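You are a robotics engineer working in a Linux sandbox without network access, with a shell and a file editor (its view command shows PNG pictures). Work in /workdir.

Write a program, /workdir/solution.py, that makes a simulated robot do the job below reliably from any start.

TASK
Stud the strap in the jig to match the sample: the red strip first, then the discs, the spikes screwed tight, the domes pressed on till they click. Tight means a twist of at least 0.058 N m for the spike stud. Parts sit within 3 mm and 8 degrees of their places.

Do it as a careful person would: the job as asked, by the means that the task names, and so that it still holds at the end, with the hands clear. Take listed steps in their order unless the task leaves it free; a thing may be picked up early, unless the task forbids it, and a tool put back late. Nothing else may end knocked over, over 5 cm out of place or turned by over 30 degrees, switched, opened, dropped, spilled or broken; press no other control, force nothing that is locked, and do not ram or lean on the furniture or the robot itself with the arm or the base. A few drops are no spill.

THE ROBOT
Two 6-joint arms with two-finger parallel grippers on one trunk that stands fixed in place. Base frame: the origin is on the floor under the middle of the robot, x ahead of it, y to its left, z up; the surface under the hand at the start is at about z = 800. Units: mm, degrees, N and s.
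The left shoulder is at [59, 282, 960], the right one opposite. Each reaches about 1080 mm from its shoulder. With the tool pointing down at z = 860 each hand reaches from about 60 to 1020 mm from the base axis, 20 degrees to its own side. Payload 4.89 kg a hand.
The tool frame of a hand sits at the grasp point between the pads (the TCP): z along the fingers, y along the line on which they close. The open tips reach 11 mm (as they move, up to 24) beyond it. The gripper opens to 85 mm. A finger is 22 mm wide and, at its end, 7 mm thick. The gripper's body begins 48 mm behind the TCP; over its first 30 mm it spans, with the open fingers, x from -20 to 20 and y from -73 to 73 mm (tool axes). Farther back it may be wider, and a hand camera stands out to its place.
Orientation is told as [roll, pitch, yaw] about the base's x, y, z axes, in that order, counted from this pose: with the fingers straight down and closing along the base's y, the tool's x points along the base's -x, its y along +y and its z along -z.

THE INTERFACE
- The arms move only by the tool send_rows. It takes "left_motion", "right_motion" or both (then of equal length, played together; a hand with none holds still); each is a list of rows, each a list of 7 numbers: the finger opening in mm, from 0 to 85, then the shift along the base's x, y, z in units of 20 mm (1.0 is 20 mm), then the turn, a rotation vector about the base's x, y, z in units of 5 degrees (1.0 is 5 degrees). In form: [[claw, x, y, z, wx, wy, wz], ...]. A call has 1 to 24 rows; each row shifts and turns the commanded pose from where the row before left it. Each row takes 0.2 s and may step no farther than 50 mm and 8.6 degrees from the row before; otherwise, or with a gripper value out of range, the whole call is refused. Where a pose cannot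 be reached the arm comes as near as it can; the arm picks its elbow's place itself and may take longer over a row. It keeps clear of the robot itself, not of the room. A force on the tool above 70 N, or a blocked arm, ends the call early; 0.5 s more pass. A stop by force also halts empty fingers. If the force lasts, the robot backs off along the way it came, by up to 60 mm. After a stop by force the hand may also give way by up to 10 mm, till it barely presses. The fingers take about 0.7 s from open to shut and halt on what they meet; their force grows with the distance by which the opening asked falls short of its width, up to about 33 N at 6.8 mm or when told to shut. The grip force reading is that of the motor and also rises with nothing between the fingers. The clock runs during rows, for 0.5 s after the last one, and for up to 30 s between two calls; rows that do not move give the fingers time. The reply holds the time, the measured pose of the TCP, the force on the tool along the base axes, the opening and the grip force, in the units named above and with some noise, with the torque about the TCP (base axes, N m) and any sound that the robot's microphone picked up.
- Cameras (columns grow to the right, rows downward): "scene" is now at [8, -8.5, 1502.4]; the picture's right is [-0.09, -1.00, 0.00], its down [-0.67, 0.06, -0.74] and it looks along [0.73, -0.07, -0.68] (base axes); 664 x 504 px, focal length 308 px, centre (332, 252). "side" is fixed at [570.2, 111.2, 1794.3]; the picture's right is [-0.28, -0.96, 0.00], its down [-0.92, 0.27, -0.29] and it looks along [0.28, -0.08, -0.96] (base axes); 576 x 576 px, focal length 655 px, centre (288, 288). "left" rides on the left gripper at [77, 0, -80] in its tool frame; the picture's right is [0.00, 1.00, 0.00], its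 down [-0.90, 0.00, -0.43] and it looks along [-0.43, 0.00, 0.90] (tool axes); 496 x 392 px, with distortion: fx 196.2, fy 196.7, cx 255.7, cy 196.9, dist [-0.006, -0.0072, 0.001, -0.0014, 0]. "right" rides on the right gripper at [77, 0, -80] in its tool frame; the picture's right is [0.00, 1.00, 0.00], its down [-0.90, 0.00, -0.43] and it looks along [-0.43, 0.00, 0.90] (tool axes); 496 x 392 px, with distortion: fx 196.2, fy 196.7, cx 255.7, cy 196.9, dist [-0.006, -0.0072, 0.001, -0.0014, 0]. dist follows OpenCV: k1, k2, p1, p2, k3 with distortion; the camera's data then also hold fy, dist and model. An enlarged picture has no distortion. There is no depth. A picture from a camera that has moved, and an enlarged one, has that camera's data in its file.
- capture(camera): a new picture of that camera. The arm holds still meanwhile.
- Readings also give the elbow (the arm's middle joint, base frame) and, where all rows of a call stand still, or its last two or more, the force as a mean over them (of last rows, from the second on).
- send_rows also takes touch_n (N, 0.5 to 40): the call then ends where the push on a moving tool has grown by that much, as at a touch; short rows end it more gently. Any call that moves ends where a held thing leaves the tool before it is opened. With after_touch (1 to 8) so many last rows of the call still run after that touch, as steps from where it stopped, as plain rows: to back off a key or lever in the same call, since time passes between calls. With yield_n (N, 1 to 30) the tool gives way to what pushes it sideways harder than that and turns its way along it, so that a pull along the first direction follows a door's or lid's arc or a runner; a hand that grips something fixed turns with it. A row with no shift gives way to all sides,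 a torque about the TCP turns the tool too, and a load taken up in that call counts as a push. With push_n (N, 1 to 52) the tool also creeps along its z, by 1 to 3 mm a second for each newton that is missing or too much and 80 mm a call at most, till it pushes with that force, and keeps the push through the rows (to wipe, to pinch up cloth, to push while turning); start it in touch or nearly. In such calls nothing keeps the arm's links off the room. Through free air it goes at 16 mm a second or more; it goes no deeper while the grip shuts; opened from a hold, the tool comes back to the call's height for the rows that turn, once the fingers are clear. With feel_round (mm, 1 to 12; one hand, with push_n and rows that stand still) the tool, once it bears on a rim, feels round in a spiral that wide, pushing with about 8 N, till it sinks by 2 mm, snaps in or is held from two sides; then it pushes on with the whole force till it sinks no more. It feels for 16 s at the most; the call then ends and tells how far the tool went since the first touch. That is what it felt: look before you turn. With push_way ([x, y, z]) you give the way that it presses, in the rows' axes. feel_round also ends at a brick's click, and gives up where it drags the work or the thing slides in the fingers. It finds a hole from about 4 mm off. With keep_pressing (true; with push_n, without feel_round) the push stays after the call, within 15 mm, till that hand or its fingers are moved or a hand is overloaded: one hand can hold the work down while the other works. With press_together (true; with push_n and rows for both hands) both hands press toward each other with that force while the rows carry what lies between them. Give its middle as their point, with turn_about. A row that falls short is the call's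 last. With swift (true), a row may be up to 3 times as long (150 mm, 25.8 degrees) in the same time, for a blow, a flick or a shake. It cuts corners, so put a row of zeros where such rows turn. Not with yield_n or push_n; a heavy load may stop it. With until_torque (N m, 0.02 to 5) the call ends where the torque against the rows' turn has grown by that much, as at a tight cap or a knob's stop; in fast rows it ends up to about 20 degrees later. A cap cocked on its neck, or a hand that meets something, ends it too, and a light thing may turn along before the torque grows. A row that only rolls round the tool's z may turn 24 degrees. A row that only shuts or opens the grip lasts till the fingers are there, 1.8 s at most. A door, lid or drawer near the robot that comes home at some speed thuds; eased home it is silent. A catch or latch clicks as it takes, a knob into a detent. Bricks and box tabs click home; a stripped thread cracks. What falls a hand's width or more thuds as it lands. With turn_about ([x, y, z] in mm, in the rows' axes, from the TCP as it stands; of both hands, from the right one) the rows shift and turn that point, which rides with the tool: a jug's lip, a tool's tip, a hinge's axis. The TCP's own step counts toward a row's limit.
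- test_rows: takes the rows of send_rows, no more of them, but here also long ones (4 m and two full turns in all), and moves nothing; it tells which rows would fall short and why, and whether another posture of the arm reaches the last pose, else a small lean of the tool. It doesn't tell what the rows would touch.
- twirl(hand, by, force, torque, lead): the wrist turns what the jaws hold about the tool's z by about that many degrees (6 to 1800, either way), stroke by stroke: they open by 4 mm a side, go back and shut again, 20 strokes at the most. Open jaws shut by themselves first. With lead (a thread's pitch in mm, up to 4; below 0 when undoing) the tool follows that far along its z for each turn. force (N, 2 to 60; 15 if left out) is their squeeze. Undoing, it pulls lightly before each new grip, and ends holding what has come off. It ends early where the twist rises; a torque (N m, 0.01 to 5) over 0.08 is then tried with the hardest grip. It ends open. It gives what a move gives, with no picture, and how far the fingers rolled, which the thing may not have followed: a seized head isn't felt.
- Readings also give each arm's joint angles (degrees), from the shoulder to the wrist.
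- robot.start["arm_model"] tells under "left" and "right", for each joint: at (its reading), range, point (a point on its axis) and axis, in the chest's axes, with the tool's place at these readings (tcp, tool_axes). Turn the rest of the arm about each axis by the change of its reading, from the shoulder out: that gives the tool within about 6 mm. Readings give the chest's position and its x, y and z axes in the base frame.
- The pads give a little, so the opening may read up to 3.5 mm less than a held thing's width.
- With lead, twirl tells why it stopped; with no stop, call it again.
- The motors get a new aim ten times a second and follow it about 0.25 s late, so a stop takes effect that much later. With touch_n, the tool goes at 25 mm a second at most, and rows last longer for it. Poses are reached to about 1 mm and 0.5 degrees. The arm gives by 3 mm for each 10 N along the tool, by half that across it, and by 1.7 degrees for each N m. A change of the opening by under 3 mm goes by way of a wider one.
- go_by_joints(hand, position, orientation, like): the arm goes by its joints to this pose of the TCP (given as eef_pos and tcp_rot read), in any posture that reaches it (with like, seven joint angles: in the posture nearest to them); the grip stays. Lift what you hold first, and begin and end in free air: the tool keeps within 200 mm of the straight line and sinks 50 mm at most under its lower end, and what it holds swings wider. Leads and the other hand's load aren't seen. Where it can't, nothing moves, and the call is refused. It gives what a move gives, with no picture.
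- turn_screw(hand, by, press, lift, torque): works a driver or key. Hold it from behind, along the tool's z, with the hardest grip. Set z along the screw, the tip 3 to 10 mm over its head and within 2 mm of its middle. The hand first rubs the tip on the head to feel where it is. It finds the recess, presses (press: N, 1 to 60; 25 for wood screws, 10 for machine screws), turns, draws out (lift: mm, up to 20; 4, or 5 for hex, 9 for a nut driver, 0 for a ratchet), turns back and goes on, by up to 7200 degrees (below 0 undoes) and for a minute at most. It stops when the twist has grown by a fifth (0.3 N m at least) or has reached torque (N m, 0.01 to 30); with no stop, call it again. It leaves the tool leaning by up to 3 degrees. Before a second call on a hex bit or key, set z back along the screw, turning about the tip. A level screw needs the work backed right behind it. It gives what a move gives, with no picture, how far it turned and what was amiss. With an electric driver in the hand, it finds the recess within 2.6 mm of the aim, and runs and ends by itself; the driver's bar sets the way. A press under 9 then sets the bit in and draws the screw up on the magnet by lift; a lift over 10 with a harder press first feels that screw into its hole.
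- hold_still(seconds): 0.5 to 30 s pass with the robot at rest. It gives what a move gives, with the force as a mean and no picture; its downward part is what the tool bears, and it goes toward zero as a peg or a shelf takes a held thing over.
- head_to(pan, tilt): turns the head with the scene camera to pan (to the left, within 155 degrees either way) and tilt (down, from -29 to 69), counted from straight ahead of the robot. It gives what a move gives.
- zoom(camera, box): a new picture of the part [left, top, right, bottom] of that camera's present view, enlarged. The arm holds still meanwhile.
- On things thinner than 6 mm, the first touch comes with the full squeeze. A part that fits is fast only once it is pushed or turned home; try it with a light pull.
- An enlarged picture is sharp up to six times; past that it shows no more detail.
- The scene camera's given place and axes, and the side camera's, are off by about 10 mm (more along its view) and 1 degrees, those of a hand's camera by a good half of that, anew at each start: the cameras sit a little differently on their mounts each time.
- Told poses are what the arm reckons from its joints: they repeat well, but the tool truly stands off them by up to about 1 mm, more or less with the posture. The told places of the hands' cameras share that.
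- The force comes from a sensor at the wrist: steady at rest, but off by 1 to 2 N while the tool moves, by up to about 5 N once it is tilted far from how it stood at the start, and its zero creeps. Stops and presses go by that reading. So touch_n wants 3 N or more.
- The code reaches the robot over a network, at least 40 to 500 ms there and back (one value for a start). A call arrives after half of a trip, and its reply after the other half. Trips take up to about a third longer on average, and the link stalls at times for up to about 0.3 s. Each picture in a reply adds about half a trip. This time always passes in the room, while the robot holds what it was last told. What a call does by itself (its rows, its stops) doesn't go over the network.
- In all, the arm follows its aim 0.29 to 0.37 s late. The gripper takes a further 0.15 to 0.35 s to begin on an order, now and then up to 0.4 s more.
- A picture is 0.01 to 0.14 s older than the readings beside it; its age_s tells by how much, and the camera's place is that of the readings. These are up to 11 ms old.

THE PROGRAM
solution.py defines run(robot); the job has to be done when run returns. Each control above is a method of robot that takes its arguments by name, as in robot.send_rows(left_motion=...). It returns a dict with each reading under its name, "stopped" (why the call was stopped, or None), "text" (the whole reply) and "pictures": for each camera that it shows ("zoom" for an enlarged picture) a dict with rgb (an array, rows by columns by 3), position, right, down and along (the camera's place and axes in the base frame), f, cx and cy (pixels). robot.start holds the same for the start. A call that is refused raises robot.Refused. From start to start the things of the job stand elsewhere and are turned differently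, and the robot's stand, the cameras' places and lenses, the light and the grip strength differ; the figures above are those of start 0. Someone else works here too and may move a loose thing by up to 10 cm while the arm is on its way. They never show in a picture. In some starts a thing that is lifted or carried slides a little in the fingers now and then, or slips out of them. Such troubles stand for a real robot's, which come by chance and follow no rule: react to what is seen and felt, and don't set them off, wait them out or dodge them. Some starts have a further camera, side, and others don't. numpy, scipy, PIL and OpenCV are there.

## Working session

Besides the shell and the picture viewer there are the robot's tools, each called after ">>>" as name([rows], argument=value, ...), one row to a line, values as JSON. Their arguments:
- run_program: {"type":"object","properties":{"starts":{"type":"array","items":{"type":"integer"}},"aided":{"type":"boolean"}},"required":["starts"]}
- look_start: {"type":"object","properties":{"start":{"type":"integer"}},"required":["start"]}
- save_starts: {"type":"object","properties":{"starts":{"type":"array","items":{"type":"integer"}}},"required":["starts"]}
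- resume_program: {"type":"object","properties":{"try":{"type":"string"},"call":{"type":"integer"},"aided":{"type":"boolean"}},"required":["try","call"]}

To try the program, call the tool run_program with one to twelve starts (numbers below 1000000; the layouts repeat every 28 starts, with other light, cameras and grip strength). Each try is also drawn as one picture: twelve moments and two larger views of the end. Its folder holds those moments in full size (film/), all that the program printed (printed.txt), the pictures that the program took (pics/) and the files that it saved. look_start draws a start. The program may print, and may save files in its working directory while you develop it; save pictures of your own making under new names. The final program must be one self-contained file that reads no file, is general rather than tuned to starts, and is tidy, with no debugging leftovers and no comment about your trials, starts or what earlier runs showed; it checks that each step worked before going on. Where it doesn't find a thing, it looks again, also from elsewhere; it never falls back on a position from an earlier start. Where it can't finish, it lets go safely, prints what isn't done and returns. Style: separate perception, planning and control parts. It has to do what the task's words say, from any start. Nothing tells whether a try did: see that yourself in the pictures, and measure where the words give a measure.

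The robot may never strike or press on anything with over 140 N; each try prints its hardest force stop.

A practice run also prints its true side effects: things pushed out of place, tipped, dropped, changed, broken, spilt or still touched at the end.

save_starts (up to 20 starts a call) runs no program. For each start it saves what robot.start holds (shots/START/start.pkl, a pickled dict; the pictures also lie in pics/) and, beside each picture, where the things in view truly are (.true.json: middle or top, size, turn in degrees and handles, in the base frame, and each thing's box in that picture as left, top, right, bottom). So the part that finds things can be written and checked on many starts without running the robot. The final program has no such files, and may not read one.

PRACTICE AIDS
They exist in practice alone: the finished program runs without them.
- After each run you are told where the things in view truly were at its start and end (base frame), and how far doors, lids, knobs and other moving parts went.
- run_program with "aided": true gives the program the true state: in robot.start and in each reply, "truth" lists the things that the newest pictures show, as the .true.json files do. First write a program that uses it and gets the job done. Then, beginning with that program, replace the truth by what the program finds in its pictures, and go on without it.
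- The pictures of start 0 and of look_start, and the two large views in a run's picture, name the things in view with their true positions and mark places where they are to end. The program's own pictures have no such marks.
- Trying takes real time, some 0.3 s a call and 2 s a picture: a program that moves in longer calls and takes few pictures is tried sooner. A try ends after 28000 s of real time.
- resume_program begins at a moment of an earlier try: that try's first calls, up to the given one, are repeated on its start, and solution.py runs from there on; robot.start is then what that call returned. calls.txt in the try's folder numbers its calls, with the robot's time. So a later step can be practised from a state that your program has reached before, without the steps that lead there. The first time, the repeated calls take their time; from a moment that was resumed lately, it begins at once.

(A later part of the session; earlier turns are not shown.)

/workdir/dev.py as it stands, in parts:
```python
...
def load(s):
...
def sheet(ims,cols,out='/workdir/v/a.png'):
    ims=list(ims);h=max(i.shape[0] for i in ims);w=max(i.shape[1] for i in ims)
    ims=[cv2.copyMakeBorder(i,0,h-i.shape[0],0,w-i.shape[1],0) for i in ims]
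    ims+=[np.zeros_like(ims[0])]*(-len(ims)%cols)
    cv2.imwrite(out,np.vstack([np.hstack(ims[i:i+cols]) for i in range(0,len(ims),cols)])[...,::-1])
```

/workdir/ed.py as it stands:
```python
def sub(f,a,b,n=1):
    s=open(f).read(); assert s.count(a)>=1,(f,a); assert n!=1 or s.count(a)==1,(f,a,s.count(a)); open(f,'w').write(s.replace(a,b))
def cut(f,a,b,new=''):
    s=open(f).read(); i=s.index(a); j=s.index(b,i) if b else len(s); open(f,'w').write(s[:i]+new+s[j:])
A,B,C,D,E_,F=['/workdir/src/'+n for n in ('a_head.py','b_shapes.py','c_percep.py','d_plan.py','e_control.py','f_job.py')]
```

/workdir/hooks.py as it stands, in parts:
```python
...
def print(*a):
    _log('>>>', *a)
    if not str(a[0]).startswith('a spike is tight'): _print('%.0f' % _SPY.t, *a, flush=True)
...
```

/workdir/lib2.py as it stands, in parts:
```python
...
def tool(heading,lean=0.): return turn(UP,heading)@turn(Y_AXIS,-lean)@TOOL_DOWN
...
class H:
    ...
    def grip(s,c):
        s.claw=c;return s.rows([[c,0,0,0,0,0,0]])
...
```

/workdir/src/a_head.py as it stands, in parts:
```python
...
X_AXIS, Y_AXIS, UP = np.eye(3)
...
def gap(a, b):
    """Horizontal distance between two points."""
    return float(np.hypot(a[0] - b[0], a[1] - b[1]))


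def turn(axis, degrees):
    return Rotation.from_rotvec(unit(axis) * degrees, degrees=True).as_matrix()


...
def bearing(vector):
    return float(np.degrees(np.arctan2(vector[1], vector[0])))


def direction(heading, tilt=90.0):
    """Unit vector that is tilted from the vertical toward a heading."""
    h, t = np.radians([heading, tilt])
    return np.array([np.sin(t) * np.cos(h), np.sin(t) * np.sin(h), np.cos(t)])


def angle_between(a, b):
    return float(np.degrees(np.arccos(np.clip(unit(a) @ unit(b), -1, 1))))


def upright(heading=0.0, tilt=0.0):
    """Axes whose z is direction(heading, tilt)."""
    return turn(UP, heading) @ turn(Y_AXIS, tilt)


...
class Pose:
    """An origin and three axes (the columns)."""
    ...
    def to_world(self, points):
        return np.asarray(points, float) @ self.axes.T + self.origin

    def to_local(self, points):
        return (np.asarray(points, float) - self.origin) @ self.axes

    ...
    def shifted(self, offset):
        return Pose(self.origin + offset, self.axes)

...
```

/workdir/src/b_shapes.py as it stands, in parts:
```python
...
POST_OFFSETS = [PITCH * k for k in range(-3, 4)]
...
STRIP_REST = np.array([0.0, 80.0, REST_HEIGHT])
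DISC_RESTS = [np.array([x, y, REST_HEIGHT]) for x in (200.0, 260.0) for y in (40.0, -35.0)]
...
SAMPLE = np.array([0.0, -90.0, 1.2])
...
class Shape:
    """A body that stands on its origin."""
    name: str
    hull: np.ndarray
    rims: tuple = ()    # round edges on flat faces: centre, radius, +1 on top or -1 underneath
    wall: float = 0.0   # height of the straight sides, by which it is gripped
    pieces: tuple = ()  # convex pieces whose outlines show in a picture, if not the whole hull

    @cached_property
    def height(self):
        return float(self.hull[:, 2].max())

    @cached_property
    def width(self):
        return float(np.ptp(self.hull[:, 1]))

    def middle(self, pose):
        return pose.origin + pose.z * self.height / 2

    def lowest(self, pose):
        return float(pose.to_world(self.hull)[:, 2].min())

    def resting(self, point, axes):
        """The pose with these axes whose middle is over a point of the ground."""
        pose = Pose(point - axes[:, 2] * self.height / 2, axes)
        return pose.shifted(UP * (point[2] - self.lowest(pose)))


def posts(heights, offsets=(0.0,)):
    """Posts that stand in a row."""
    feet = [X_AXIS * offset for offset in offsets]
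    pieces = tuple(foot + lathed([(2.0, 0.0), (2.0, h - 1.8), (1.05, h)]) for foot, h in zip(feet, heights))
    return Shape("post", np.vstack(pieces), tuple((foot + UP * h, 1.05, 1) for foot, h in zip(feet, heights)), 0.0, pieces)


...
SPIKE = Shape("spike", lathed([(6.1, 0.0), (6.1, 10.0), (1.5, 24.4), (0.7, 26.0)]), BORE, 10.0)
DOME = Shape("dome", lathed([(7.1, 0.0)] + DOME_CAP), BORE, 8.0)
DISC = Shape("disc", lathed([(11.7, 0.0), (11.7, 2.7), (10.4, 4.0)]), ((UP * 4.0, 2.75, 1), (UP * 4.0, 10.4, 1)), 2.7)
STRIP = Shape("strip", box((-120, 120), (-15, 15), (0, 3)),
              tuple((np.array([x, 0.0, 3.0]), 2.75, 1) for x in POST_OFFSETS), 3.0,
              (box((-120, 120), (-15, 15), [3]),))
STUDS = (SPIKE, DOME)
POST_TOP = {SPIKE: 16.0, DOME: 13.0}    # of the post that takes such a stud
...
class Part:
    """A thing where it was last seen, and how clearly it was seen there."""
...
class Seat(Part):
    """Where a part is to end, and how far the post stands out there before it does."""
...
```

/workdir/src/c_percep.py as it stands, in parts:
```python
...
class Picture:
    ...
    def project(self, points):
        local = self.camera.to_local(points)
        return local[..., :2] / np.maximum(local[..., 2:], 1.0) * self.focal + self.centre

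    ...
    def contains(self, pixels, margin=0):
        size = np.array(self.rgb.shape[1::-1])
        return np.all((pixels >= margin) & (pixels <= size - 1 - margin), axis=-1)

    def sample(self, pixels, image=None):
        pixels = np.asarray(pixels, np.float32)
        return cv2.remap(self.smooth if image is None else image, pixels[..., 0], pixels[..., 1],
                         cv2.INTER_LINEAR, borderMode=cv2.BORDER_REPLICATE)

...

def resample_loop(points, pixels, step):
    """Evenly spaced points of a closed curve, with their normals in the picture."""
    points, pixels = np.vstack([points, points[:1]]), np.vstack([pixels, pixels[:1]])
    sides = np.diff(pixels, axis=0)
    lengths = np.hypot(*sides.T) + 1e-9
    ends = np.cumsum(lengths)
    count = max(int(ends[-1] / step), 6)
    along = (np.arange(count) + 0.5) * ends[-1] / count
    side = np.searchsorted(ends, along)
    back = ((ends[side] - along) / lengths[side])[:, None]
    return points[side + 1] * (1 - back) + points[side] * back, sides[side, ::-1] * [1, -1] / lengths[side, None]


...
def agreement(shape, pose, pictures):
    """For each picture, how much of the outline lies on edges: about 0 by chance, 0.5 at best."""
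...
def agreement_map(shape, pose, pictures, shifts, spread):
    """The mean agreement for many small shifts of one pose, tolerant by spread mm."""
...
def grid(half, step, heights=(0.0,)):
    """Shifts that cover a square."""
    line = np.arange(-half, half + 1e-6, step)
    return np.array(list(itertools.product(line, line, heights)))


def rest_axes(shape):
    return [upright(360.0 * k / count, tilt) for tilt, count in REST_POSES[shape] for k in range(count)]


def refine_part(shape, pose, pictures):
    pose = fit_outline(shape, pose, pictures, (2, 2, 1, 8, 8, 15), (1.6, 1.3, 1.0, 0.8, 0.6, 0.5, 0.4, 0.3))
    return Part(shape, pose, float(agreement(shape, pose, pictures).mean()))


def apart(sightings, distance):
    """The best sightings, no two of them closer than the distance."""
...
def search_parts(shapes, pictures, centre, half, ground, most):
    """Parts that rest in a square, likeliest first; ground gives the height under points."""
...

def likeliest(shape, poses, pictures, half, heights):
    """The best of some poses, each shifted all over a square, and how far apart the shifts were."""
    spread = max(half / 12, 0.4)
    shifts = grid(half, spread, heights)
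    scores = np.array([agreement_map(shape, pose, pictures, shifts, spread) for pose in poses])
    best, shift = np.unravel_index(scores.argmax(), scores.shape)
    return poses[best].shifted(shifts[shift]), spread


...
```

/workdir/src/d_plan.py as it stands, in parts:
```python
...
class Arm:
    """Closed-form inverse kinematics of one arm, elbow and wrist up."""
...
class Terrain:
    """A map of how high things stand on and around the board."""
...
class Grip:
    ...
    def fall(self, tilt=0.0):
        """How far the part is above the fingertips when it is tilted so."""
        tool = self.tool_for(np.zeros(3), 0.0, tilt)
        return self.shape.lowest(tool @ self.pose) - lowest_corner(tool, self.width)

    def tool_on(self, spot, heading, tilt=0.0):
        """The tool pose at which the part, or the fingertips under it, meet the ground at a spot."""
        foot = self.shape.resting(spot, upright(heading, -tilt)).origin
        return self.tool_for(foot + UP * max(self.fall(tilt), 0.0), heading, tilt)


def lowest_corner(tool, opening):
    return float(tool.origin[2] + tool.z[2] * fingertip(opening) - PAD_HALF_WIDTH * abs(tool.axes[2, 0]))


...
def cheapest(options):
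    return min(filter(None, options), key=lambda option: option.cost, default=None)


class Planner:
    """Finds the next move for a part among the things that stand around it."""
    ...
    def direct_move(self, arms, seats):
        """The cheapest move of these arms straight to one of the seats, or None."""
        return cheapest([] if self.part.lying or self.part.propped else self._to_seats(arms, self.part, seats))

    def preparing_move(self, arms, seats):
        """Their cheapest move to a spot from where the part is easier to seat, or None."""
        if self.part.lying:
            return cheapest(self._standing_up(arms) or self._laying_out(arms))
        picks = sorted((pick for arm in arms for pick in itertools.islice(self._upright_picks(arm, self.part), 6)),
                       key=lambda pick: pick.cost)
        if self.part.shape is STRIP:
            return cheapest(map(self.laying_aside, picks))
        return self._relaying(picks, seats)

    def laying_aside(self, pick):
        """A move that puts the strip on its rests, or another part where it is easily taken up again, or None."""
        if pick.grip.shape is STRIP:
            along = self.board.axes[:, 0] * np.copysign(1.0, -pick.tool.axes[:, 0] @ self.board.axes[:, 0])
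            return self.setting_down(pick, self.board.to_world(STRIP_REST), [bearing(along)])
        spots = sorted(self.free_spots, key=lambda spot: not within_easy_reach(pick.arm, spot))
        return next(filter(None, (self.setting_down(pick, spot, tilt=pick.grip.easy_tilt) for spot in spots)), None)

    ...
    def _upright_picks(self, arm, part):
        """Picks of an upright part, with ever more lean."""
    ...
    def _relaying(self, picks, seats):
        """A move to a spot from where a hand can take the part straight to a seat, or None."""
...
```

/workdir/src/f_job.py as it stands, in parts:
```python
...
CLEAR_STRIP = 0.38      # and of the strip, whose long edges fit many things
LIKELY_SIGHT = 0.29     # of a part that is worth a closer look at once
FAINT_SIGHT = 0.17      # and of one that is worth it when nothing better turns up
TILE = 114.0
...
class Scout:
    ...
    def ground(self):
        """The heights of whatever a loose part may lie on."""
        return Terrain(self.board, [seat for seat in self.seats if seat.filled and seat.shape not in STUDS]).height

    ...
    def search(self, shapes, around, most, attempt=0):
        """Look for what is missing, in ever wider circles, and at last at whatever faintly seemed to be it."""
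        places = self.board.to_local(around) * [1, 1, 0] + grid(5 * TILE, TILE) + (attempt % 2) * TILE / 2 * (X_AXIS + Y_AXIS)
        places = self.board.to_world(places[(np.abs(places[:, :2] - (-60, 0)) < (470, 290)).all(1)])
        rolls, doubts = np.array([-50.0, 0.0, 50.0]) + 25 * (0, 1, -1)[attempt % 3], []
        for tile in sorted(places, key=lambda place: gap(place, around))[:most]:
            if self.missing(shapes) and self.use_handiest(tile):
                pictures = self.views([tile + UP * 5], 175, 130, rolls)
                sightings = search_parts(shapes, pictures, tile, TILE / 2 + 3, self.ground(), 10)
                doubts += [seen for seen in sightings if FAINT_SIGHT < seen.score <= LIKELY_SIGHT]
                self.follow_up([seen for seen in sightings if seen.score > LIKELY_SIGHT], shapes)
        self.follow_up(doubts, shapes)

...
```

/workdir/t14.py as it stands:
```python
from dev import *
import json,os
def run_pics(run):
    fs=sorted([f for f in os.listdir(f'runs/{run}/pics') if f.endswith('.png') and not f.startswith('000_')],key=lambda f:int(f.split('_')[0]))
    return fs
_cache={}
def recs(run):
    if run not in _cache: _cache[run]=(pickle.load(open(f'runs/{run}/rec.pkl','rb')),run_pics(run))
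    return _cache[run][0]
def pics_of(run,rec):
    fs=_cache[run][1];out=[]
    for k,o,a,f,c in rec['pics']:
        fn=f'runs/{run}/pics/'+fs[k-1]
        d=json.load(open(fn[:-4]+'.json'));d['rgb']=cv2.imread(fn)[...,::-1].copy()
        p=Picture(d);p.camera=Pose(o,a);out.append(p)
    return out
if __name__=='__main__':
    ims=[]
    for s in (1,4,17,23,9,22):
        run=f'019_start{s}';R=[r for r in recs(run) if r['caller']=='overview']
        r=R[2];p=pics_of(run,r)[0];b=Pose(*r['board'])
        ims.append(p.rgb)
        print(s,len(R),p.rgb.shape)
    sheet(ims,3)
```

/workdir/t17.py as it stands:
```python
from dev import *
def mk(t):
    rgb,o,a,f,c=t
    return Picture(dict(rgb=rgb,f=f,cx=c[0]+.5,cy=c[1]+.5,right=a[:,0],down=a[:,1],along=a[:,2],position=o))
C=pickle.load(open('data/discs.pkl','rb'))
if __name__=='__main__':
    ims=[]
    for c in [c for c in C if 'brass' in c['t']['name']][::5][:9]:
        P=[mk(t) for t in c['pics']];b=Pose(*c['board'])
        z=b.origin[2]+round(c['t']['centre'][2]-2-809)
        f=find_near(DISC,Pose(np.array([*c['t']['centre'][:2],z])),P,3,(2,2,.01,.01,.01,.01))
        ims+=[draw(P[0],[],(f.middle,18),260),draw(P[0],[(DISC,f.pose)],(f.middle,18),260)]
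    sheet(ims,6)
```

```bash
cd /workdir && cat > t21.py <<'EOF'
from dev import *
from t14 import recs
def scene(s):
    st=pickle.load(open(f'shots/{s}/start.pkl','rb'))
    arms=[Arm(st,k) for k in ('left','right')]
    b=Pose(*recs(f'019_start{s}')[-1]['board']) 
    strap=b@Pose(UP*4);seats=[Seat(STRIP,strap,stub=12)];ps=[];sample=[]
    for k,o in enumerate(POST_OFFSETS):
        sh=SPIKE if k%2==0 else DOME;L=POST_TOP[sh]-4;ps.append(Part(posts([L]),strap@Pose(X_AXIS*o)));lv=3
        if k%2==0: seats.append(Seat(DISC,strap@Pose(X_AXIS*o+UP*3),colour='teal',stub=9));lv=7
        seats.append(Seat(sh,strap@Pose(X_AXIS*o+UP*lv),stub=L-lv));sample.append(Part(sh,b@Pose(SAMPLE+X_AXIS*o+UP*(4+lv))))
    return arms,b,seats,ps+sample
def show(m,b):
    if m is None: return 'None'
    p=m.pick;s='%s lean %.0f head %.0f hold %.1f tipz %.1f at %s cost %.1f'%(p.arm.side,np.degrees(np.arcsin(-p.tool.axes[2,0])),bearing(-p.tool.axes[:,0]),p.grip.hold,lowest_corner(p.tool,p.grip.width)-b.origin[2],b.to_local(p.tool.origin).round(),m.cost)
    if m.seat: return s+' -> seat'
    t=p.grip.tool_on(m.spot,m.heading,m.tilt)
    return s+' -> %s tilt %.0f head %.0f toollean %.0f fall %.1f'%(b.to_local(m.spot)[:2].round(),m.tilt,m.heading,180-t.tilt,p.grip.fall(m.tilt))
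if __name__=='__main__':
  for s in (5,9,1):
    arms,b,seats,fix=scene(s);print('==',s,b.origin)
    def go(name,part,extra=[]):
        t=time.time();pl=Planner(arms,b,part,fix+extra+[part]);S=[x for x in seats if x.shape is part.shape]
        d=pl.direct_move(arms,S);m=d or pl.preparing_move(arms,S)
        print('%-16s %.1fs'%(name,time.time()-t),show(m,b))
    go('strip rest',Part(STRIP,b@Pose(STRIP_REST)))
    for sg in (1,-1): go('strip propped',Part(STRIP,b@Pose(np.array([5,sg*9,10.6]),turn(X_AXIS,-sg*26))))
    go('strip on posts',Part(STRIP,b@Pose(np.array([12,3,16.]),turn(UP,3))))
    go('strip board',Part(STRIP,b@Pose(np.array([20,48,0.]),turn(UP,1))))
    go('strip askew',Part(STRIP,b@Pose(np.array([20,60,8.]),turn(UP,15))))
    strip=[seats[0]]
    go('disc rest',Part(DISC,b@Pose(DISC_RESTS[2]),colour='teal'),strip)
    for h in (0,90,180,270):
        go('disc prop %d'%h,Part(DISC,DISC.resting(b.to_world([34,0,7])+8*b.axes@direction(h),b.axes@upright(h,25)),colour='teal'),strip)
    go('disc flat jig',Part(DISC,b@Pose(np.array([50,5,7.])),colour='teal'),strip)
    go('disc board',Part(DISC,b@Pose(np.array([150,70,0.])),colour='teal'),strip)
    go('disc board2',Part(DISC,b@Pose(np.array([100,-40,1.])),colour='teal'),strip)
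    go('disc table',Part(DISC,b@Pose(np.array([340,20,-8.7])),colour='teal'),strip)
    go('spike lying',Part(SPIKE,SPIKE.resting(b.to_world([-200,20,0]),upright(40,107))),strip)
    go('spike jig',Part(SPIKE,SPIKE.resting(b.to_world([-51,8,7]),upright(10,107))),strip)
    go('dome up',Part(DOME,DOME.resting(b.to_world([-200,20,0]),upright(40,180))),strip)
EOF
ls shots | tr '\n' ' '; python3 t21.py
```

```text
0 1 10 11 12 13 14 15 16 17 18 19 2 20 21 22 23 24 25 26 27 3 4 5 6 7 8 9 == 5 [617.37  87.94 808.35]
strip rest       0.4s left lean -0 head -90 hold 2.8 tipz 6.0 at [-0. 80. 30.] cost 4.0 -> seat
strip propped    0.0s left lean -0 head -90 hold 3.0 tipz 4.5 at [ 5. 10. 28.] cost 16.9 -> [-0. 80.] tilt 0 head -90 toollean 0 fall 5.9
strip propped    0.0s left lean -0 head -90 hold 3.0 tipz 4.5 at [  5. -10.  28.] cost 17.1 -> [-0. 80.] tilt 0 head -90 toollean 0 fall 5.9
strip on posts   0.2s left lean -0 head -87 hold 2.8 tipz 14.0 at [12.  3. 38.] cost 4.0 -> seat
strip board      1.7s None
strip askew      0.2s left lean -0 head -75 hold 2.8 tipz 6.0 at [20. 60. 30.] cost 3.8 -> seat
disc rest        0.3s left lean -0 head 0 hold 2.8 tipz 6.0 at [260.  40.  30.] cost 1.6 -> seat
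disc prop 0      1.5s left lean -0 head -90 hold 3.0 tipz 7.5 at [42. -0. 31.] cost 3.5 -> [15. 60.] tilt 25 head 345 toollean 0 fall -0.5
disc prop 90     1.4s left lean -0 head 0 hold 3.0 tipz 7.5 at [34.  8. 31.] cost 2.9 -> [15. 60.] tilt 25 head 345 toollean 0 fall -0.5
disc prop 180    1.5s left lean -0 head -90 hold 3.0 tipz 7.5 at [26.  0. 31.] cost 3.6 -> [-0. 60.] tilt -25 head 345 toollean 0 fall -0.5
disc prop 270    1.4s left lean -0 head 0 hold 3.0 tipz 7.5 at [34. -8. 31.] cost 3.1 -> [-0. 60.] tilt -25 head 345 toollean 0 fall -0.5
disc flat jig    1.1s left lean -0 head -75 hold 1.4 tipz 6.9 at [50.  5. 31.] cost 5.5 -> seat
disc board       1.0s left lean -0 head 0 hold 1.4 tipz -0.1 at [150.  70.  24.] cost 4.6 -> seat
disc board2      1.1s left lean 10 head -6 hold 1.9 tipz -0.1 at [ 99. -45.  25.] cost 6.7 -> seat
disc table       1.0s None
spike lying      0.1s right lean 33 head -140 hold 2.5 tipz 0.5 at [-199.   19.   27.] cost 11.5 -> [-210.   30.] tilt 14 head 15 toollean 60 fall 6.9
spike jig        0.1s left lean 33 head -170 hold 2.5 tipz 7.5 at [-51.   6.  34.] cost 15.4 -> [-0. 60.] tilt 14 head 330 toollean 60 fall 6.9
dome up          0.1s right lean 30 head 15 hold 2.2 tipz 0.5 at [-203.   32.   27.] cost 10.0 -> [-195.   15.] tilt 90 head 330 toollean 60 fall 2.4
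== 9 [835.43 -41.44 809.15]
strip rest       0.2s right lean 10 head 90 hold 0.6 tipz 5.3 at [14. 80. 30.] cost 8.1 -> seat
strip propped    0.0s None
strip propped    0.0s None
strip on posts   0.3s right lean -0 head 93 hold 2.8 tipz 14.0 at [12.  3. 38.] cost 4.4 -> seat
strip board      1.1s None
strip askew      0.3s right lean -0 head 105 hold 2.8 tipz 6.0 at [20. 60. 30.] cost 5.1 -> seat
disc rest        0.2s right lean -0 head 0 hold 2.8 tipz 6.0 at [260.  40.  30.] cost 1.8 -> seat
disc prop 0      1.2s right lean -0 head 90 hold 3.0 tipz 7.5 at [42.  0. 31.] cost 4.1 -> [30. 60.] tilt 25 head 15 toollean 0 fall -0.5
disc prop 90     1.1s right lean -0 head 0 hold 3.0 tipz 7.5 at [34.  8. 31.] cost 3.4 -> [30. 60.] tilt -25 head 15 toollean 0 fall -0.5
disc prop 180    1.2s right lean -0 head 90 hold 3.0 tipz 7.5 at [26.  0. 31.] cost 4.1 -> [30. 60.] tilt -25 head 15 toollean 0 fall -0.5
disc prop 270    1.1s right lean -0 head 0 hold 3.0 tipz 7.5 at [34. -8. 31.] cost 3.6 -> [30. 60.] tilt 25 head 15 toollean 0 fall -0.5
disc flat jig    1.1s right lean -0 head 75 hold 1.4 tipz 6.9 at [50.  5. 31.] cost 5.8 -> seat
disc board       0.5s right lean -0 head 0 hold 1.4 tipz -0.1 at [150.  70.  24.] cost 4.9 -> seat
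disc board2      1.0s right lean -0 head 0 hold 1.3 tipz 1.1 at [100. -41.  25.] cost 8.6 -> seat
disc table       0.9s None
spike lying      0.5s left lean -0 head 40 hold 3.0 tipz 0.5 at [-197.   16.   25.] cost 2.5 -> [-195.   15.] tilt -88 head 330 toollean 19 fall 2.9
spike jig        0.3s left lean -0 head -80 hold 3.0 tipz 7.5 at [-51.   8.  31.] cost 4.3 -> [-120.   60.] tilt 88 head 240 toollean 2 fall -2.1
dome up          1.1s left lean 30 head -15 hold 2.2 tipz 0.5 at [-203.    8.   27.] cost 10.6 -> [-195.   15.] tilt 90 head 240 toollean 60 fall 2.4
== 1 [884.99 -90.02 808.17]
strip rest       0.1s right lean -40 head -90 hold 0.0 tipz 4.6 at [25. 80. 30.] cost 13.5 -> seat
strip propped    0.1s None
strip propped    0.1s None
strip on posts   0.2s right lean -0 head 93 hold 2.8 tipz 14.0 at [12.  3. 38.] cost 4.2 -> seat
strip board      0.7s None
strip askew      0.1s left lean -40 head 105 hold 0.0 tipz 4.6 at [-4. 54. 30.] cost 15.2 -> seat
disc rest        0.1s right lean -0 head 0 hold 2.8 tipz 6.0 at [260.  40.  30.] cost 1.5 -> seat
disc prop 0      0.8s right lean -0 head 90 hold 3.0 tipz 7.5 at [42. -0. 31.] cost 3.9 -> [150.  60.] tilt 25 head 0 toollean 0 fall -0.5
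disc prop 90     0.7s right lean -0 head 0 hold 3.0 tipz 7.5 at [34.  8. 31.] cost 3.3 -> [150.  60.] tilt -25 head 0 toollean 0 fall -0.5
disc prop 180    0.8s right lean -0 head 90 hold 3.0 tipz 7.5 at [26. -0. 31.] cost 4.1 -> [150.  60.] tilt -25 head 0 toollean 0 fall -0.5
disc prop 270    0.8s right lean -0 head 0 hold 3.0 tipz 7.5 at [34. -8. 31.] cost 3.4 -> [150.  60.] tilt 25 head 0 toollean 0 fall -0.5
disc flat jig    0.7s right lean -0 head 75 hold 1.4 tipz 6.9 at [50.  5. 31.] cost 5.5 -> seat
disc board       0.5s right lean -0 head 0 hold 1.4 tipz -0.1 at [150.  70.  24.] cost 5.3 -> seat
disc board2      0.7s right lean 15 head 1 hold 1.6 tipz 0.1 at [100. -37.  26.] cost 8.3 -> seat
disc table       0.9s None
spike lying      0.4s left lean -0 head 40 hold 3.0 tipz 0.5 at [-197.   16.   25.] cost 3.5 -> [-195.   15.] tilt -88 head 60 toollean 19 fall 2.9
spike jig        0.6s right lean 10 head 100 hold 3.0 tipz 7.5 at [-51.   8.  33.] cost 8.4 -> [-180.  -75.] tilt 88 head 120 toollean 2 fall -3.4
dome up          1.3s left lean 30 head -15 hold 2.2 tipz 0.5 at [-203.    8.   27.] cost 10.9 -> [-195.   15.] tilt 90 head 240 toollean 60 fall 2.4
```

```bash
cd /workdir && cat > e5.py <<'EOF'
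from ed import *
sub(D,'''        picks = sorted((pick for arm in arms for pick in itertools.islice(self._upright_picks(arm, self.part), 6)),
                       key=lambda pick: pick.cost)
        if self.part.shape is STRIP:
            return cheapest(map(self.laying_aside, picks))
        return self._relaying(picks, seats)
''','''        if self.part.shape is STRIP:
            return cheapest(self.laying_aside(pick) for arm in arms for pick in self._upright_picks(arm, self.part))
        picks = [pick for arm in arms for pick in itertools.islice(self._upright_picks(arm, self.part), 4)]
        return self._relaying(sorted(picks, key=lambda pick: pick.cost), seats)
''')
EOF
python3 e5.py; python3 t21.py | grep "==\|strip"
cat > t22.py <<'EOF'
# collect wide search tiles with truth
from dev import *
from t14 import *
out=[]
for run in sorted(glob.glob('runs/019_*')):
    run=run[5:];R=recs(run);n=0
    for r in R:
        if r['caller']=='locate_row': break
        if r['caller']!='search': continue
        b=Pose(*r['board']);c=r['targets'][0]-UP*5
        if b.to_local(c)[0]>100: continue
        P=pics_of(run,r)
        T=[t for t in r['truth'] if 'stud' in t['name'] and 'board' not in t['name'] and np.abs(np.array(t['centre'])-c)[:2].max()<60 and b.to_local(t['centre'])[0]<-140]
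        out.append(dict(run=run,board=r['board'],c=c,T=T,pics=[(p.rgb,p.camera.origin,p.camera.axes,p.focal,p.centre) for p in P]));n+=len(T)
    print(run,n)
pickle.dump(out,open('data/tiles.pkl','wb'));print(len(out))
EOF
python3 t22.py
```

```text
== 5 [617.37  87.94 808.35]
strip rest       0.4s left lean -0 head -90 hold 2.8 tipz 6.0 at [-0. 80. 30.] cost 4.0 -> seat
strip propped    0.5s left lean -0 head -90 hold 3.0 tipz 4.5 at [ 5. 10. 28.] cost 16.9 -> [-0. 80.] tilt 0 head -90 toollean 0 fall 5.9
strip propped    0.5s left lean -0 head -90 hold 3.0 tipz 4.5 at [  5. -10.  28.] cost 17.1 -> [-0. 80.] tilt 0 head -90 toollean 0 fall 5.9
strip on posts   0.2s left lean -0 head -87 hold 2.8 tipz 14.0 at [12.  3. 38.] cost 4.0 -> seat
strip board      1.9s None
strip askew      0.2s left lean -0 head -75 hold 2.8 tipz 6.0 at [20. 60. 30.] cost 3.8 -> seat
== 9 [835.43 -41.44 809.15]
strip rest       0.2s right lean 10 head 90 hold 0.6 tipz 5.3 at [14. 80. 30.] cost 8.1 -> seat
strip propped    0.3s right lean 10 head 90 hold 0.0 tipz 4.5 at [26. 10. 30.] cost 21.6 -> [ 0. 80.] tilt 0 head 90 toollean 10 fall 5.9
strip propped    0.4s right lean 10 head 90 hold 0.0 tipz 4.5 at [ 26. -10.  30.] cost 21.8 -> [ 0. 80.] tilt 0 head 90 toollean 10 fall 5.9
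strip on posts   0.3s right lean -0 head 93 hold 2.8 tipz 14.0 at [12.  3. 38.] cost 4.4 -> seat
strip board      1.3s None
strip askew      0.3s right lean -0 head 105 hold 2.8 tipz 6.0 at [20. 60. 30.] cost 5.1 -> seat
== 1 [884.99 -90.02 808.17]
strip rest       0.1s right lean -40 head -90 hold 0.0 tipz 4.6 at [25. 80. 30.] cost 13.5 -> seat
strip propped    0.2s right lean -40 head -90 hold 0.0 tipz 4.5 at [31. 10. 30.] cost 26.5 -> [-0. 80.] tilt 0 head -90 toollean 40 fall 5.9
strip propped    0.3s right lean -40 head -90 hold 0.0 tipz 4.5 at [ 31. -10.  30.] cost 26.7 -> [-0. 80.] tilt 0 head -90 toollean 40 fall 5.9
strip on posts   0.2s right lean -0 head 93 hold 2.8 tipz 14.0 at [12.  3. 38.] cost 4.2 -> seat
strip board      0.7s None
strip askew      0.2s left lean -40 head 105 hold 0.0 tipz 4.6 at [-4. 54. 30.] cost 15.2 -> seat
019_start1 7
019_start11 8
019_start17 7
019_start2 7
019_start22 7
019_start23 7
019_start25 7
019_start3 8
019_start4 7
019_start5 7
019_start6 8
019_start9 7
108
```

```bash
cd /workdir && cat > t23.py <<'EOF'
from dev import *
from t17 import mk
import multiprocessing as mp
def search2(shapes, pictures, centre, half, ground, most):
    tiles = int(np.ceil(half / 24)); reach = half / tiles; guesses = []
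    for offset in grid(half - reach, 2 * reach):
        places = centre + offset + grid(reach, 1.0)
        places[:, 2] = ground(places)
        anchor = np.append((centre + offset)[:2], places[:, 2].mean())
        for shape in shapes:
            for axes in rest_axes(shape):
                pose = shape.resting(anchor, axes)
                scores = agreement_map(shape, pose, pictures, places - anchor, 0.7)
                for _ in range(2):
                    best = scores.argmax()
                    guesses.append(Part(shape, pose.shifted(places[best] - anchor), scores[best]))
                    scores[np.linalg.norm(places - places[best], axis=1) < 10] = -1
    return guesses
def job(d):
    P=[mk(t) for t in d['pics']];b=Pose(*d['board']);t0=time.time()
    S=search_parts(STUDS,P,d['c'],60,Terrain(b).height,10);t0=time.time()-t0
    rows=[]
    for t in d['T']:
        sh=SPIKE if 'spike' in t['name'] else DOME
        near=[s for s in S if gap(s.middle,t['centre'])<8]
        c=np.array(t['centre'],float)
        best=None
        for ax in rest_axes(sh):
            if abs(angle_between(ax[:,2],UP)-t['tilt'])<12:
                p=Pose(c-ax[:,2]*sh.height/2-UP*0.3,ax);sc=agreement_map(sh,p,P,grid(1,1.),0.7).max()
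                if best is None or sc>best[0]: best=sc,p
        r=refine_part(sh,best[1],P)
        rows.append((d['run'],sh.name,t['tilt'],b.to_local(c).round(),(c-d['c'])[:2].round(),'found',[(s.shape.name,round(s.pose.tilt),round(s.score,2)) for s in near],'true coarse %.2f fine %.2f'%(best[0],r.score),agreement(sh,r.pose,P).round(2)))
    fp=[s.score for s in S if all(gap(s.middle,t['centre'])>12 for t in d['T']) and b.to_local(s.middle)[0]<-140]
    return rows,fp,t0
if __name__=='__main__':
    D=pickle.load(open('data/tiles.pkl','rb'))
    with mp.Pool(2) as p: R=p.map(job,[d for d in D if d['T']])
    n=0
    for rows,fp,t in R:
        for r in rows:
            n+=1
            if not r[6] or max(x[2] for x in r[6])<0.30: print(*r)
    fp=np.concatenate([r[1] for r in R]);print(n,len(R),'time',np.mean([r[2] for r in R]),[(th,int((fp>th).sum())) for th in (.17,.2,.23,.26,.29,.32)])
EOF
OMP_NUM_THREADS=1 OPENBLAS_NUM_THREADS=1 python3 t23.py
```

```text
multiprocessing.pool.RemoteTraceback: 
"""
Traceback (most recent call last):
  File "/workdir/t23.py", line 32, in job
    r=refine_part(sh,best[1],P)
                     ~~~~^^^
TypeError: 'NoneType' object is not subscriptable
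"""

The above exception was the direct cause of the following exception:

Traceback (most recent call last):
  File "/workdir/t23.py", line 38, in <module>
    with mp.Pool(2) as p: R=p.map(job,[d for d in D if d['T']])
                            ~~~~~^^^^^^^^^^^^^^^^^^^^^^^^^^^^^^
TypeError: 'NoneType' object is not subscriptable
```

```bash
cd /workdir && python3 -c "
import pickle,collections
D=pickle.load(open('data/tiles.pkl','rb'))
print(sorted(collections.Counter((t['name'][:5],t['tilt']) for d in D for t in d['T']).items()))"; sed -i "s/-t\['tilt'\])<12/-t['tilt'])<25/" t23.py; OMP_NUM_THREADS=1 OPENBLAS_NUM_THREADS=1 python3 t23.py 2>&1 | tail -40
```

```text
[(('dome ', 0), 30), (('dome ', 9), 1), (('dome ', 90), 3), (('dome ', 102), 1), (('dome ', 180), 1), (('spike', 0), 38), (('spike', 8), 1), (('spike', 10), 1), (('spike', 90), 2), (('spike', 92), 2), (('spike', 107), 7)]
019_start1 spike 0 [-242.  -53.   14.] [-23.  -8.] found [('spike', 0, 0.27)] true coarse 0.27 fine 0.27 [0.32 0.28 0.2 ]
019_start1 spike 10 [-351.   16.    6.] [ 46. -13.] found [('spike', 9, 0.24)] true coarse 0.18 fine 0.24 [0.26 0.23 0.22]
019_start1 spike 0 [-204. -113.   14.] [ 31. -46.] found [('spike', 0, 0.28)] true coarse 0.26 fine 0.28 [0.23 0.3  0.29]
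019_start1 dome 0 [-246. -111.    8.] [33. -4.] found [('dome', 2, 0.25)] true coarse 0.23 fine 0.24 [0.24 0.26 0.22]
019_start11 spike 107 [-334.  -88.   -3.] [-58. -29.] found [('spike', 76, 0.2)] true coarse 0.18 fine 0.23 [0.24 0.24 0.22]
019_start11 spike 107 [-334.  -88.   -3.] [ 56. -30.] found [('spike', 108, 0.26)] true coarse 0.29 fine 0.25 [0.22 0.32 0.22]
019_start17 spike 0 [-293.   21.   13.] [-51. -43.] found [('spike', 5, 0.27)] true coarse 0.30 fine 0.24 [0.34 0.19 0.19]
019_start17 spike 0 [-313.  -25.    4.] [-5. 51.] found [('spike', 2, 0.24)] true coarse 0.19 fine 0.25 [0.3  0.29 0.16]
019_start17 spike 92 [-327.   54.   -3.] [30. 36.] found [('spike', 101, 0.28)] true coarse 0.31 fine 0.29 [0.24 0.34 0.29]
019_start2 spike 0 [-236.    2.   13.] [-32.  14.] found [('dome', 5, 0.27)] true coarse 0.28 fine 0.28 [0.29 0.29 0.26]
019_start2 spike 107 [-282. -149.   -4.] [  5. -32.] found [('spike', 97, 0.21)] true coarse 0.25 fine 0.18 [0.12 0.26 0.17]
019_start2 spike 0 [-315.   93.    4.] [-9. 49.] found [] true coarse 0.16 fine 0.22 [0.17 0.18 0.3 ]
019_start22 spike 0 [-204.   46.   12.] [-39. -45.] found [('dome', 6, 0.28)] true coarse 0.29 fine 0.23 [0.22 0.24 0.24]
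019_start22 spike 0 [-393.  -29.    4.] [ 1. 29.] found [('dome', 5, 0.28)] true coarse 0.32 fine 0.25 [0.24 0.2  0.32]
019_start23 spike 0 [-167.  -28.   13.] [ -2. -31.] found [('spike', 4, 0.29)] true coarse 0.28 fine 0.29 [0.31 0.3  0.25]
019_start23 spike 107 [-264. -143.   -4.] [ -1. -14.] found [('spike', 107, 0.29)] true coarse 0.21 fine 0.09 [0.07 0.11 0.11]
019_start23 spike 0 [-257.   99.   13.] [-15.  -7.] found [('dome', 8, 0.26)] true coarse 0.26 fine 0.23 [0.27 0.19 0.24]
019_start23 spike 0 [-157.  107.   13.] [-23. -21.] found [('dome', 4, 0.22)] true coarse 0.25 fine 0.19 [0.14 0.16 0.26]
019_start25 spike 90 [-336.    6.   -2.] [ 36. -28.] found [('spike', 87, 0.27)] true coarse 0.23 fine 0.26 [0.3  0.28 0.2 ]
019_start25 dome 90 [-342. -102.   -1.] [ 42. -22.] found [('dome', 92, 0.28)] true coarse 0.22 fine 0.28 [0.14 0.25 0.44]
019_start3 spike 0 [-299.  -16.   13.] [-14. -49.] found [('dome', 7, 0.26)] true coarse 0.30 fine 0.31 [0.36 0.24 0.31]
019_start3 spike 0 [-179.   25.   13.] [-55. -43.] found [('dome', 3, 0.22)] true coarse 0.24 fine 0.23 [0.37 0.   0.31]
019_start3 dome 90 [-293. -131.   -2.] [-13. -43.] found [('dome', 88, 0.28)] true coarse 0.27 fine 0.28 [0.22 0.27 0.36]
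019_start4 spike 8 [-340.  -83.    6.] [-53. -24.] found [('spike', 11, 0.24)] true coarse 0.23 fine 0.24 [0.16 0.28 0.29]
019_start4 spike 0 [-323.  -48.    5.] [-18. -41.] found [] true coarse 0.18 fine 0.22 [0.26 0.19 0.2 ]
019_start5 dome 0 [-318.  -32.   -1.] [ 2. 46.] found [('dome', 0, 0.25)] true coarse 0.19 fine 0.25 [0.22 0.22 0.31]
019_start5 spike 107 [-227. -148.   -3.] [ 4. 23.] found [('spike', 97, 0.21)] true coarse 0.26 fine 0.23 [0.25 0.32 0.12]
019_start5 spike 0 [-230.  110.   14.] [-26.  20.] found [('spike', 88, 0.18)] true coarse 0.21 fine 0.26 [0.28 0.22 0.27]
019_start5 spike 0 [-329.   58.    5.] [26. 35.] found [('spike', 0, 0.27)] true coarse 0.23 fine 0.28 [0.38 0.24 0.21]
019_start6 spike 107 [-290. -148.   -3.] [-4. 40.] found [('spike', 108, 0.27)] true coarse 0.31 fine 0.27 [0.17 0.33 0.31]
019_start6 spike 0 [-321.  -90.    5.] [-60. -43.] found [] true coarse 0.09 fine 0.23 [0.26 0.15 0.28]
019_start6 spike 0 [-321.  -90.    5.] [ 54. -43.] found [] true coarse 0.14 fine 0.21 [0.25 0.15 0.22]
019_start6 spike 0 [-352.   77.    6.] [ -7. -12.] found [('spike', 1, 0.2)] true coarse 0.16 fine 0.17 [0.14 0.13 0.24]
019_start9 dome 0 [-252. -115.    7.] [29.  2.] found [('dome', 2, 0.28)] true coarse 0.23 fine 0.28 [0.27 0.34 0.23]
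019_start9 spike 0 [-237.  108.   13.] [ 24. -13.] found [('spike', 4, 0.26)] true coarse 0.29 fine 0.32 [0.27 0.32 0.37]
019_start9 spike 0 [-205.   86.   13.] [  2. -45.] found [('spike', 1, 0.27)] true coarse 0.26 fine 0.24 [0.24 0.3  0.19]
019_start9 spike 0 [-317.   90.    4.] [  6. -47.] found [] true coarse 0.14 fine 0.22 [0.26 0.24 0.16]
019_start9 spike 92 [-334.   54.   -3.] [-30. -30.] found [('spike', 94, 0.26)] true coarse 0.26 fine 0.30 [0.26 0.33 0.31]
87 61 time 1.917460199262275 [(0.17, 271), (0.2, 90), (0.23, 18), (0.26, 8), (0.29, 3), (0.32, 3)]
```

```bash
cd /workdir && cat > t24.py <<'EOF'
from dev import *
from t17 import mk
D=pickle.load(open('data/tiles.pkl','rb'))
ims=[]
for run,xy in (('019_start2',(-315,93)),('019_start4',(-323,-48)),('019_start6',(-321,-90)),('019_start9',(-317,90))):
    for d in D:
        b=Pose(*d['board'])
        if d['run']==run and any(gap(b.to_local(t['centre']),xy)<5 for t in d['T']):
            P=[mk(t) for t in d['pics']]
            ims+=[p.rgb for p in P];break
sheet(ims,3)
EOF
python3 t24.py
```

```text
(no output)
```

View /workdir/v/a.png

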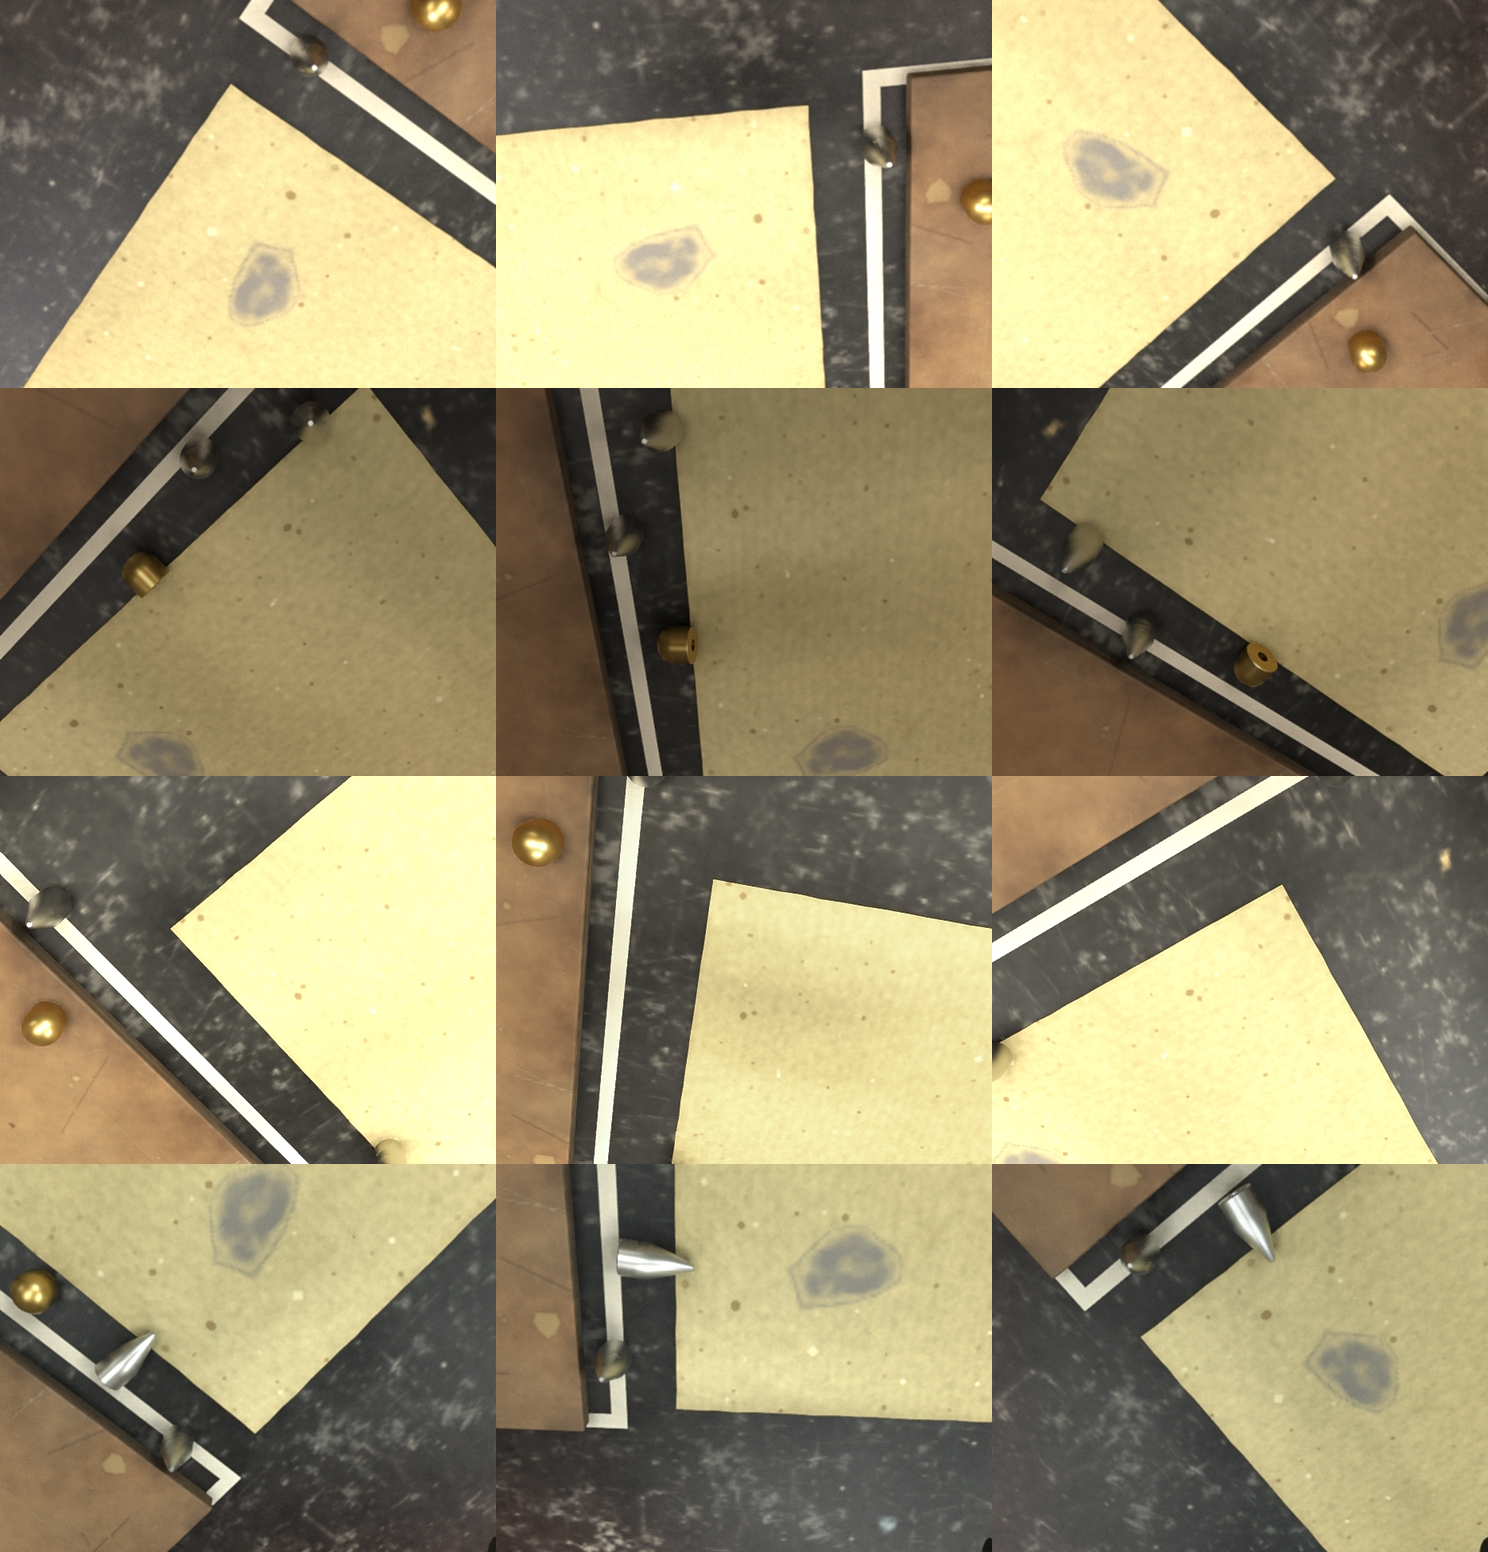

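```bash
cd /workdir && cat > t25.py <<'EOF'
from dev import *
from t17 import mk
def glint_map(p,s1=1.0,s2=3.0):
    g=np.log(p.rgb.astype(np.float32).min(-1)+20)
    g=cv2.GaussianBlur(g,(0,0),s1)
    ringk=cv2.getStructuringElement(cv2.MORPH_ELLIPSE,(9,9));ringk[1:-1,1:-1]-=cv2.getStructuringElement(cv2.MORPH_ELLIPSE,(7,7))
    if MODE==0: m=g-cv2.dilate(g,ringk)
    elif MODE==1: m=g-cv2.morphologyEx(g,cv2.MORPH_OPEN,cv2.getStructuringElement(cv2.MORPH_ELLIPSE,(7,7)))
    else:
        xx,yy,xy=cv2.Sobel(g,-1,2,0),cv2.Sobel(g,-1,0,2),cv2.Sobel(g,-1,1,1)
        m=-(xx+yy)/2-np.sqrt(((xx-yy)/2)**2+xy**2)
    return cv2.dilate(m,np.ones((3,3),np.uint8))
D=pickle.load(open('data/tiles.pkl','rb'))
for MODE in (0,1,2):
  tr=[];fa=[]
  for d in D:
    P=[mk(t) for t in d['pics']];b=Pose(*d['board']);M=[glint_map(p) for p in P]
    line=np.arange(-60,60.1,.5);pl=d['c']+np.dstack([*np.meshgrid(line,line),np.zeros((len(line),)*2)]);pl[...,2]=Terrain(b).height(pl)+25.7
    V=np.array([np.where(p.contains(p.project(pl)),p.sample(p.project(pl),m),np.nan) for p,m in zip(P,M)])
    v=np.where(np.isnan(V).sum(0)>1,0,np.nanmin(np.nan_to_num(V,nan=9),0))
    far=(b.to_local(pl)[...,0]<-140)&(np.isnan(V).sum(0)==0)
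    for t in d['T']:
        r=np.hypot(*(pl-t['centre'])[...,:2].transpose(2,0,1));far&=r>20
        if 'spike' in t['name'] and t['tilt']<5: tr.append(v[r<2.5].max())
    if far.any(): fa.append(v[far].max())
  print(MODE,'true',np.sort(tr));print('false',np.sort(fa)[::-1][:24])
EOF
python3 t25.py
```

```text
0 true [-0.05 -0.05 -0.04 -0.01 -0.01  0.    0.05  0.06  0.06  0.08  0.09  0.1   0.11  0.13  0.16  0.18  0.18  0.19  0.19  0.2   0.21  0.22  0.24  0.24  0.24  0.24  0.24  0.28  0.28  0.29  0.3   0.3   0.32  0.38  0.39  0.41
  0.43  0.44]
false [0.08 0.08 0.07 0.07 0.07 0.06 0.06 0.06 0.06 0.06 0.06 0.06 0.05 0.05 0.05 0.05 0.05 0.05 0.05 0.05 0.04 0.04 0.04 0.04]
1 true [0.04 0.18 0.19 0.19 0.19 0.2  0.21 0.22 0.25 0.29 0.3  0.31 0.33 0.34 0.35 0.37 0.38 0.39 0.39 0.4  0.41 0.41 0.41 0.43 0.43 0.44 0.47 0.48 0.48 0.49 0.52 0.53 0.56 0.58 0.59 0.59 0.65 0.75]
false [0.41 0.4  0.35 0.34 0.3  0.29 0.29 0.27 0.27 0.24 0.23 0.23 0.23 0.23 0.22 0.22 0.22 0.22 0.22 0.22 0.21 0.2  0.2  0.2 ]
2 true [0.04 0.14 0.15 0.18 0.21 0.25 0.25 0.25 0.25 0.25 0.28 0.29 0.29 0.31 0.33 0.34 0.35 0.36 0.36 0.37 0.39 0.4  0.41 0.41 0.41 0.43 0.44 0.45 0.46 0.47 0.5  0.5  0.51 0.52 0.53 0.58 0.6  0.68]
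false [0.17 0.15 0.14 0.13 0.12 0.12 0.12 0.11 0.11 0.11 0.11 0.1  0.1  0.1  0.1  0.1  0.1  0.1  0.1  0.1  0.09 0.09 0.09 0.09]
```

```bash
cd /workdir && cat > e6.py <<'EOF'
from ed import *
sub(C,'''

def resample_loop(''','''
    @cached_property
    def glints(self):
        """How much each pixel, or one next to it, is a small white spot."""
        light = cv2.GaussianBlur(np.log(self.rgb.min(-1).astype(np.float32) + 20), (0, 0), 1.0)
        xx, yy, xy = (cv2.Sobel(light, -1, *order) for order in ((2, 0), (0, 2), (1, 1)))
        return cv2.dilate(-(xx + yy) / 2 - np.hypot((xx - yy) / 2, xy), np.ones((3, 3), np.uint8))


def resample_loop(''')
sub(C,'''def likeliest(''','''def search_tips(pictures, centre, half, ground):
    """Upright spikes in a square. They mirror what is around them, but their tips glint in every picture."""
    feet = (centre + grid(half, 0.5)).reshape(-1, int(4 * half) + 1, 3)
    feet[..., 2] = ground(feet)
    views = [(picture, picture.project(feet + UP * SPIKE.height)) for picture in pictures]
    inside = np.array([picture.contains(pixels) for picture, pixels in views])
    glints = np.where(inside, [picture.sample(pixels, picture.glints) for picture, pixels in views], np.inf).min(0)
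    glints[inside.sum(0) < 2] = 0.0
    spikes = apart([Part(SPIKE, Pose(foot), glint) for foot, glint in zip(feet[glints > 0.13], glints[glints > 0.13])], 10)
    for spike in spikes:
        spike.score = 0.5 * spike.score + refine_part(SPIKE, spike.pose, pictures).score
    return spikes


def likeliest(''')
sub(F,'''                sightings = search_parts(shapes, pictures, tile, TILE / 2 + 3, self.ground(), 10)
''','''                square = tile, TILE / 2 + 3, self.ground()
                sightings = search_parts(shapes, pictures, *square, 10)
                if SPIKE in shapes:
                    sightings = apart(sightings + search_tips(pictures, *square), 10)
''')
sub(F,"LIKELY_SIGHT = 0.29 ","LIKELY_SIGHT = 0.24 ")
EOF
python3 e6.py; sed -i 's/S=search_parts(STUDS,P,d\[.c.\],60,Terrain(b).height,10);/S=apart(search_parts(STUDS,P,d["c"],60,Terrain(b).height,10)+search_tips(P,d["c"],60.0,Terrain(b).height),10);/; s/<0.30: print/<0.25: print/' t23.py;  OMP_NUM_THREADS=1 OPENBLAS_NUM_THREADS=1 python3 t23.py 2>&1 | tail -40
```

```text
019_start1 spike 10 [-351.   16.    6.] [ 46. -13.] found [('spike', 9, 0.24)] true coarse 0.18 fine 0.24 [0.26 0.23 0.22]
019_start11 spike 107 [-334.  -88.   -3.] [-58. -29.] found [('spike', 76, 0.2)] true coarse 0.18 fine 0.23 [0.24 0.24 0.22]
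019_start2 spike 107 [-282. -149.   -4.] [  5. -32.] found [('spike', 97, 0.21)] true coarse 0.25 fine 0.18 [0.12 0.26 0.17]
019_start5 spike 107 [-227. -148.   -3.] [ 4. 23.] found [('spike', 97, 0.21)] true coarse 0.26 fine 0.23 [0.25 0.32 0.12]
019_start6 spike 0 [-321.  -90.    5.] [-60. -43.] found [] true coarse 0.09 fine 0.23 [0.26 0.15 0.28]
87 61 time 1.7906476435114125 [(0.17, 271), (0.2, 90), (0.23, 18), (0.26, 8), (0.29, 3), (0.32, 3)]
```

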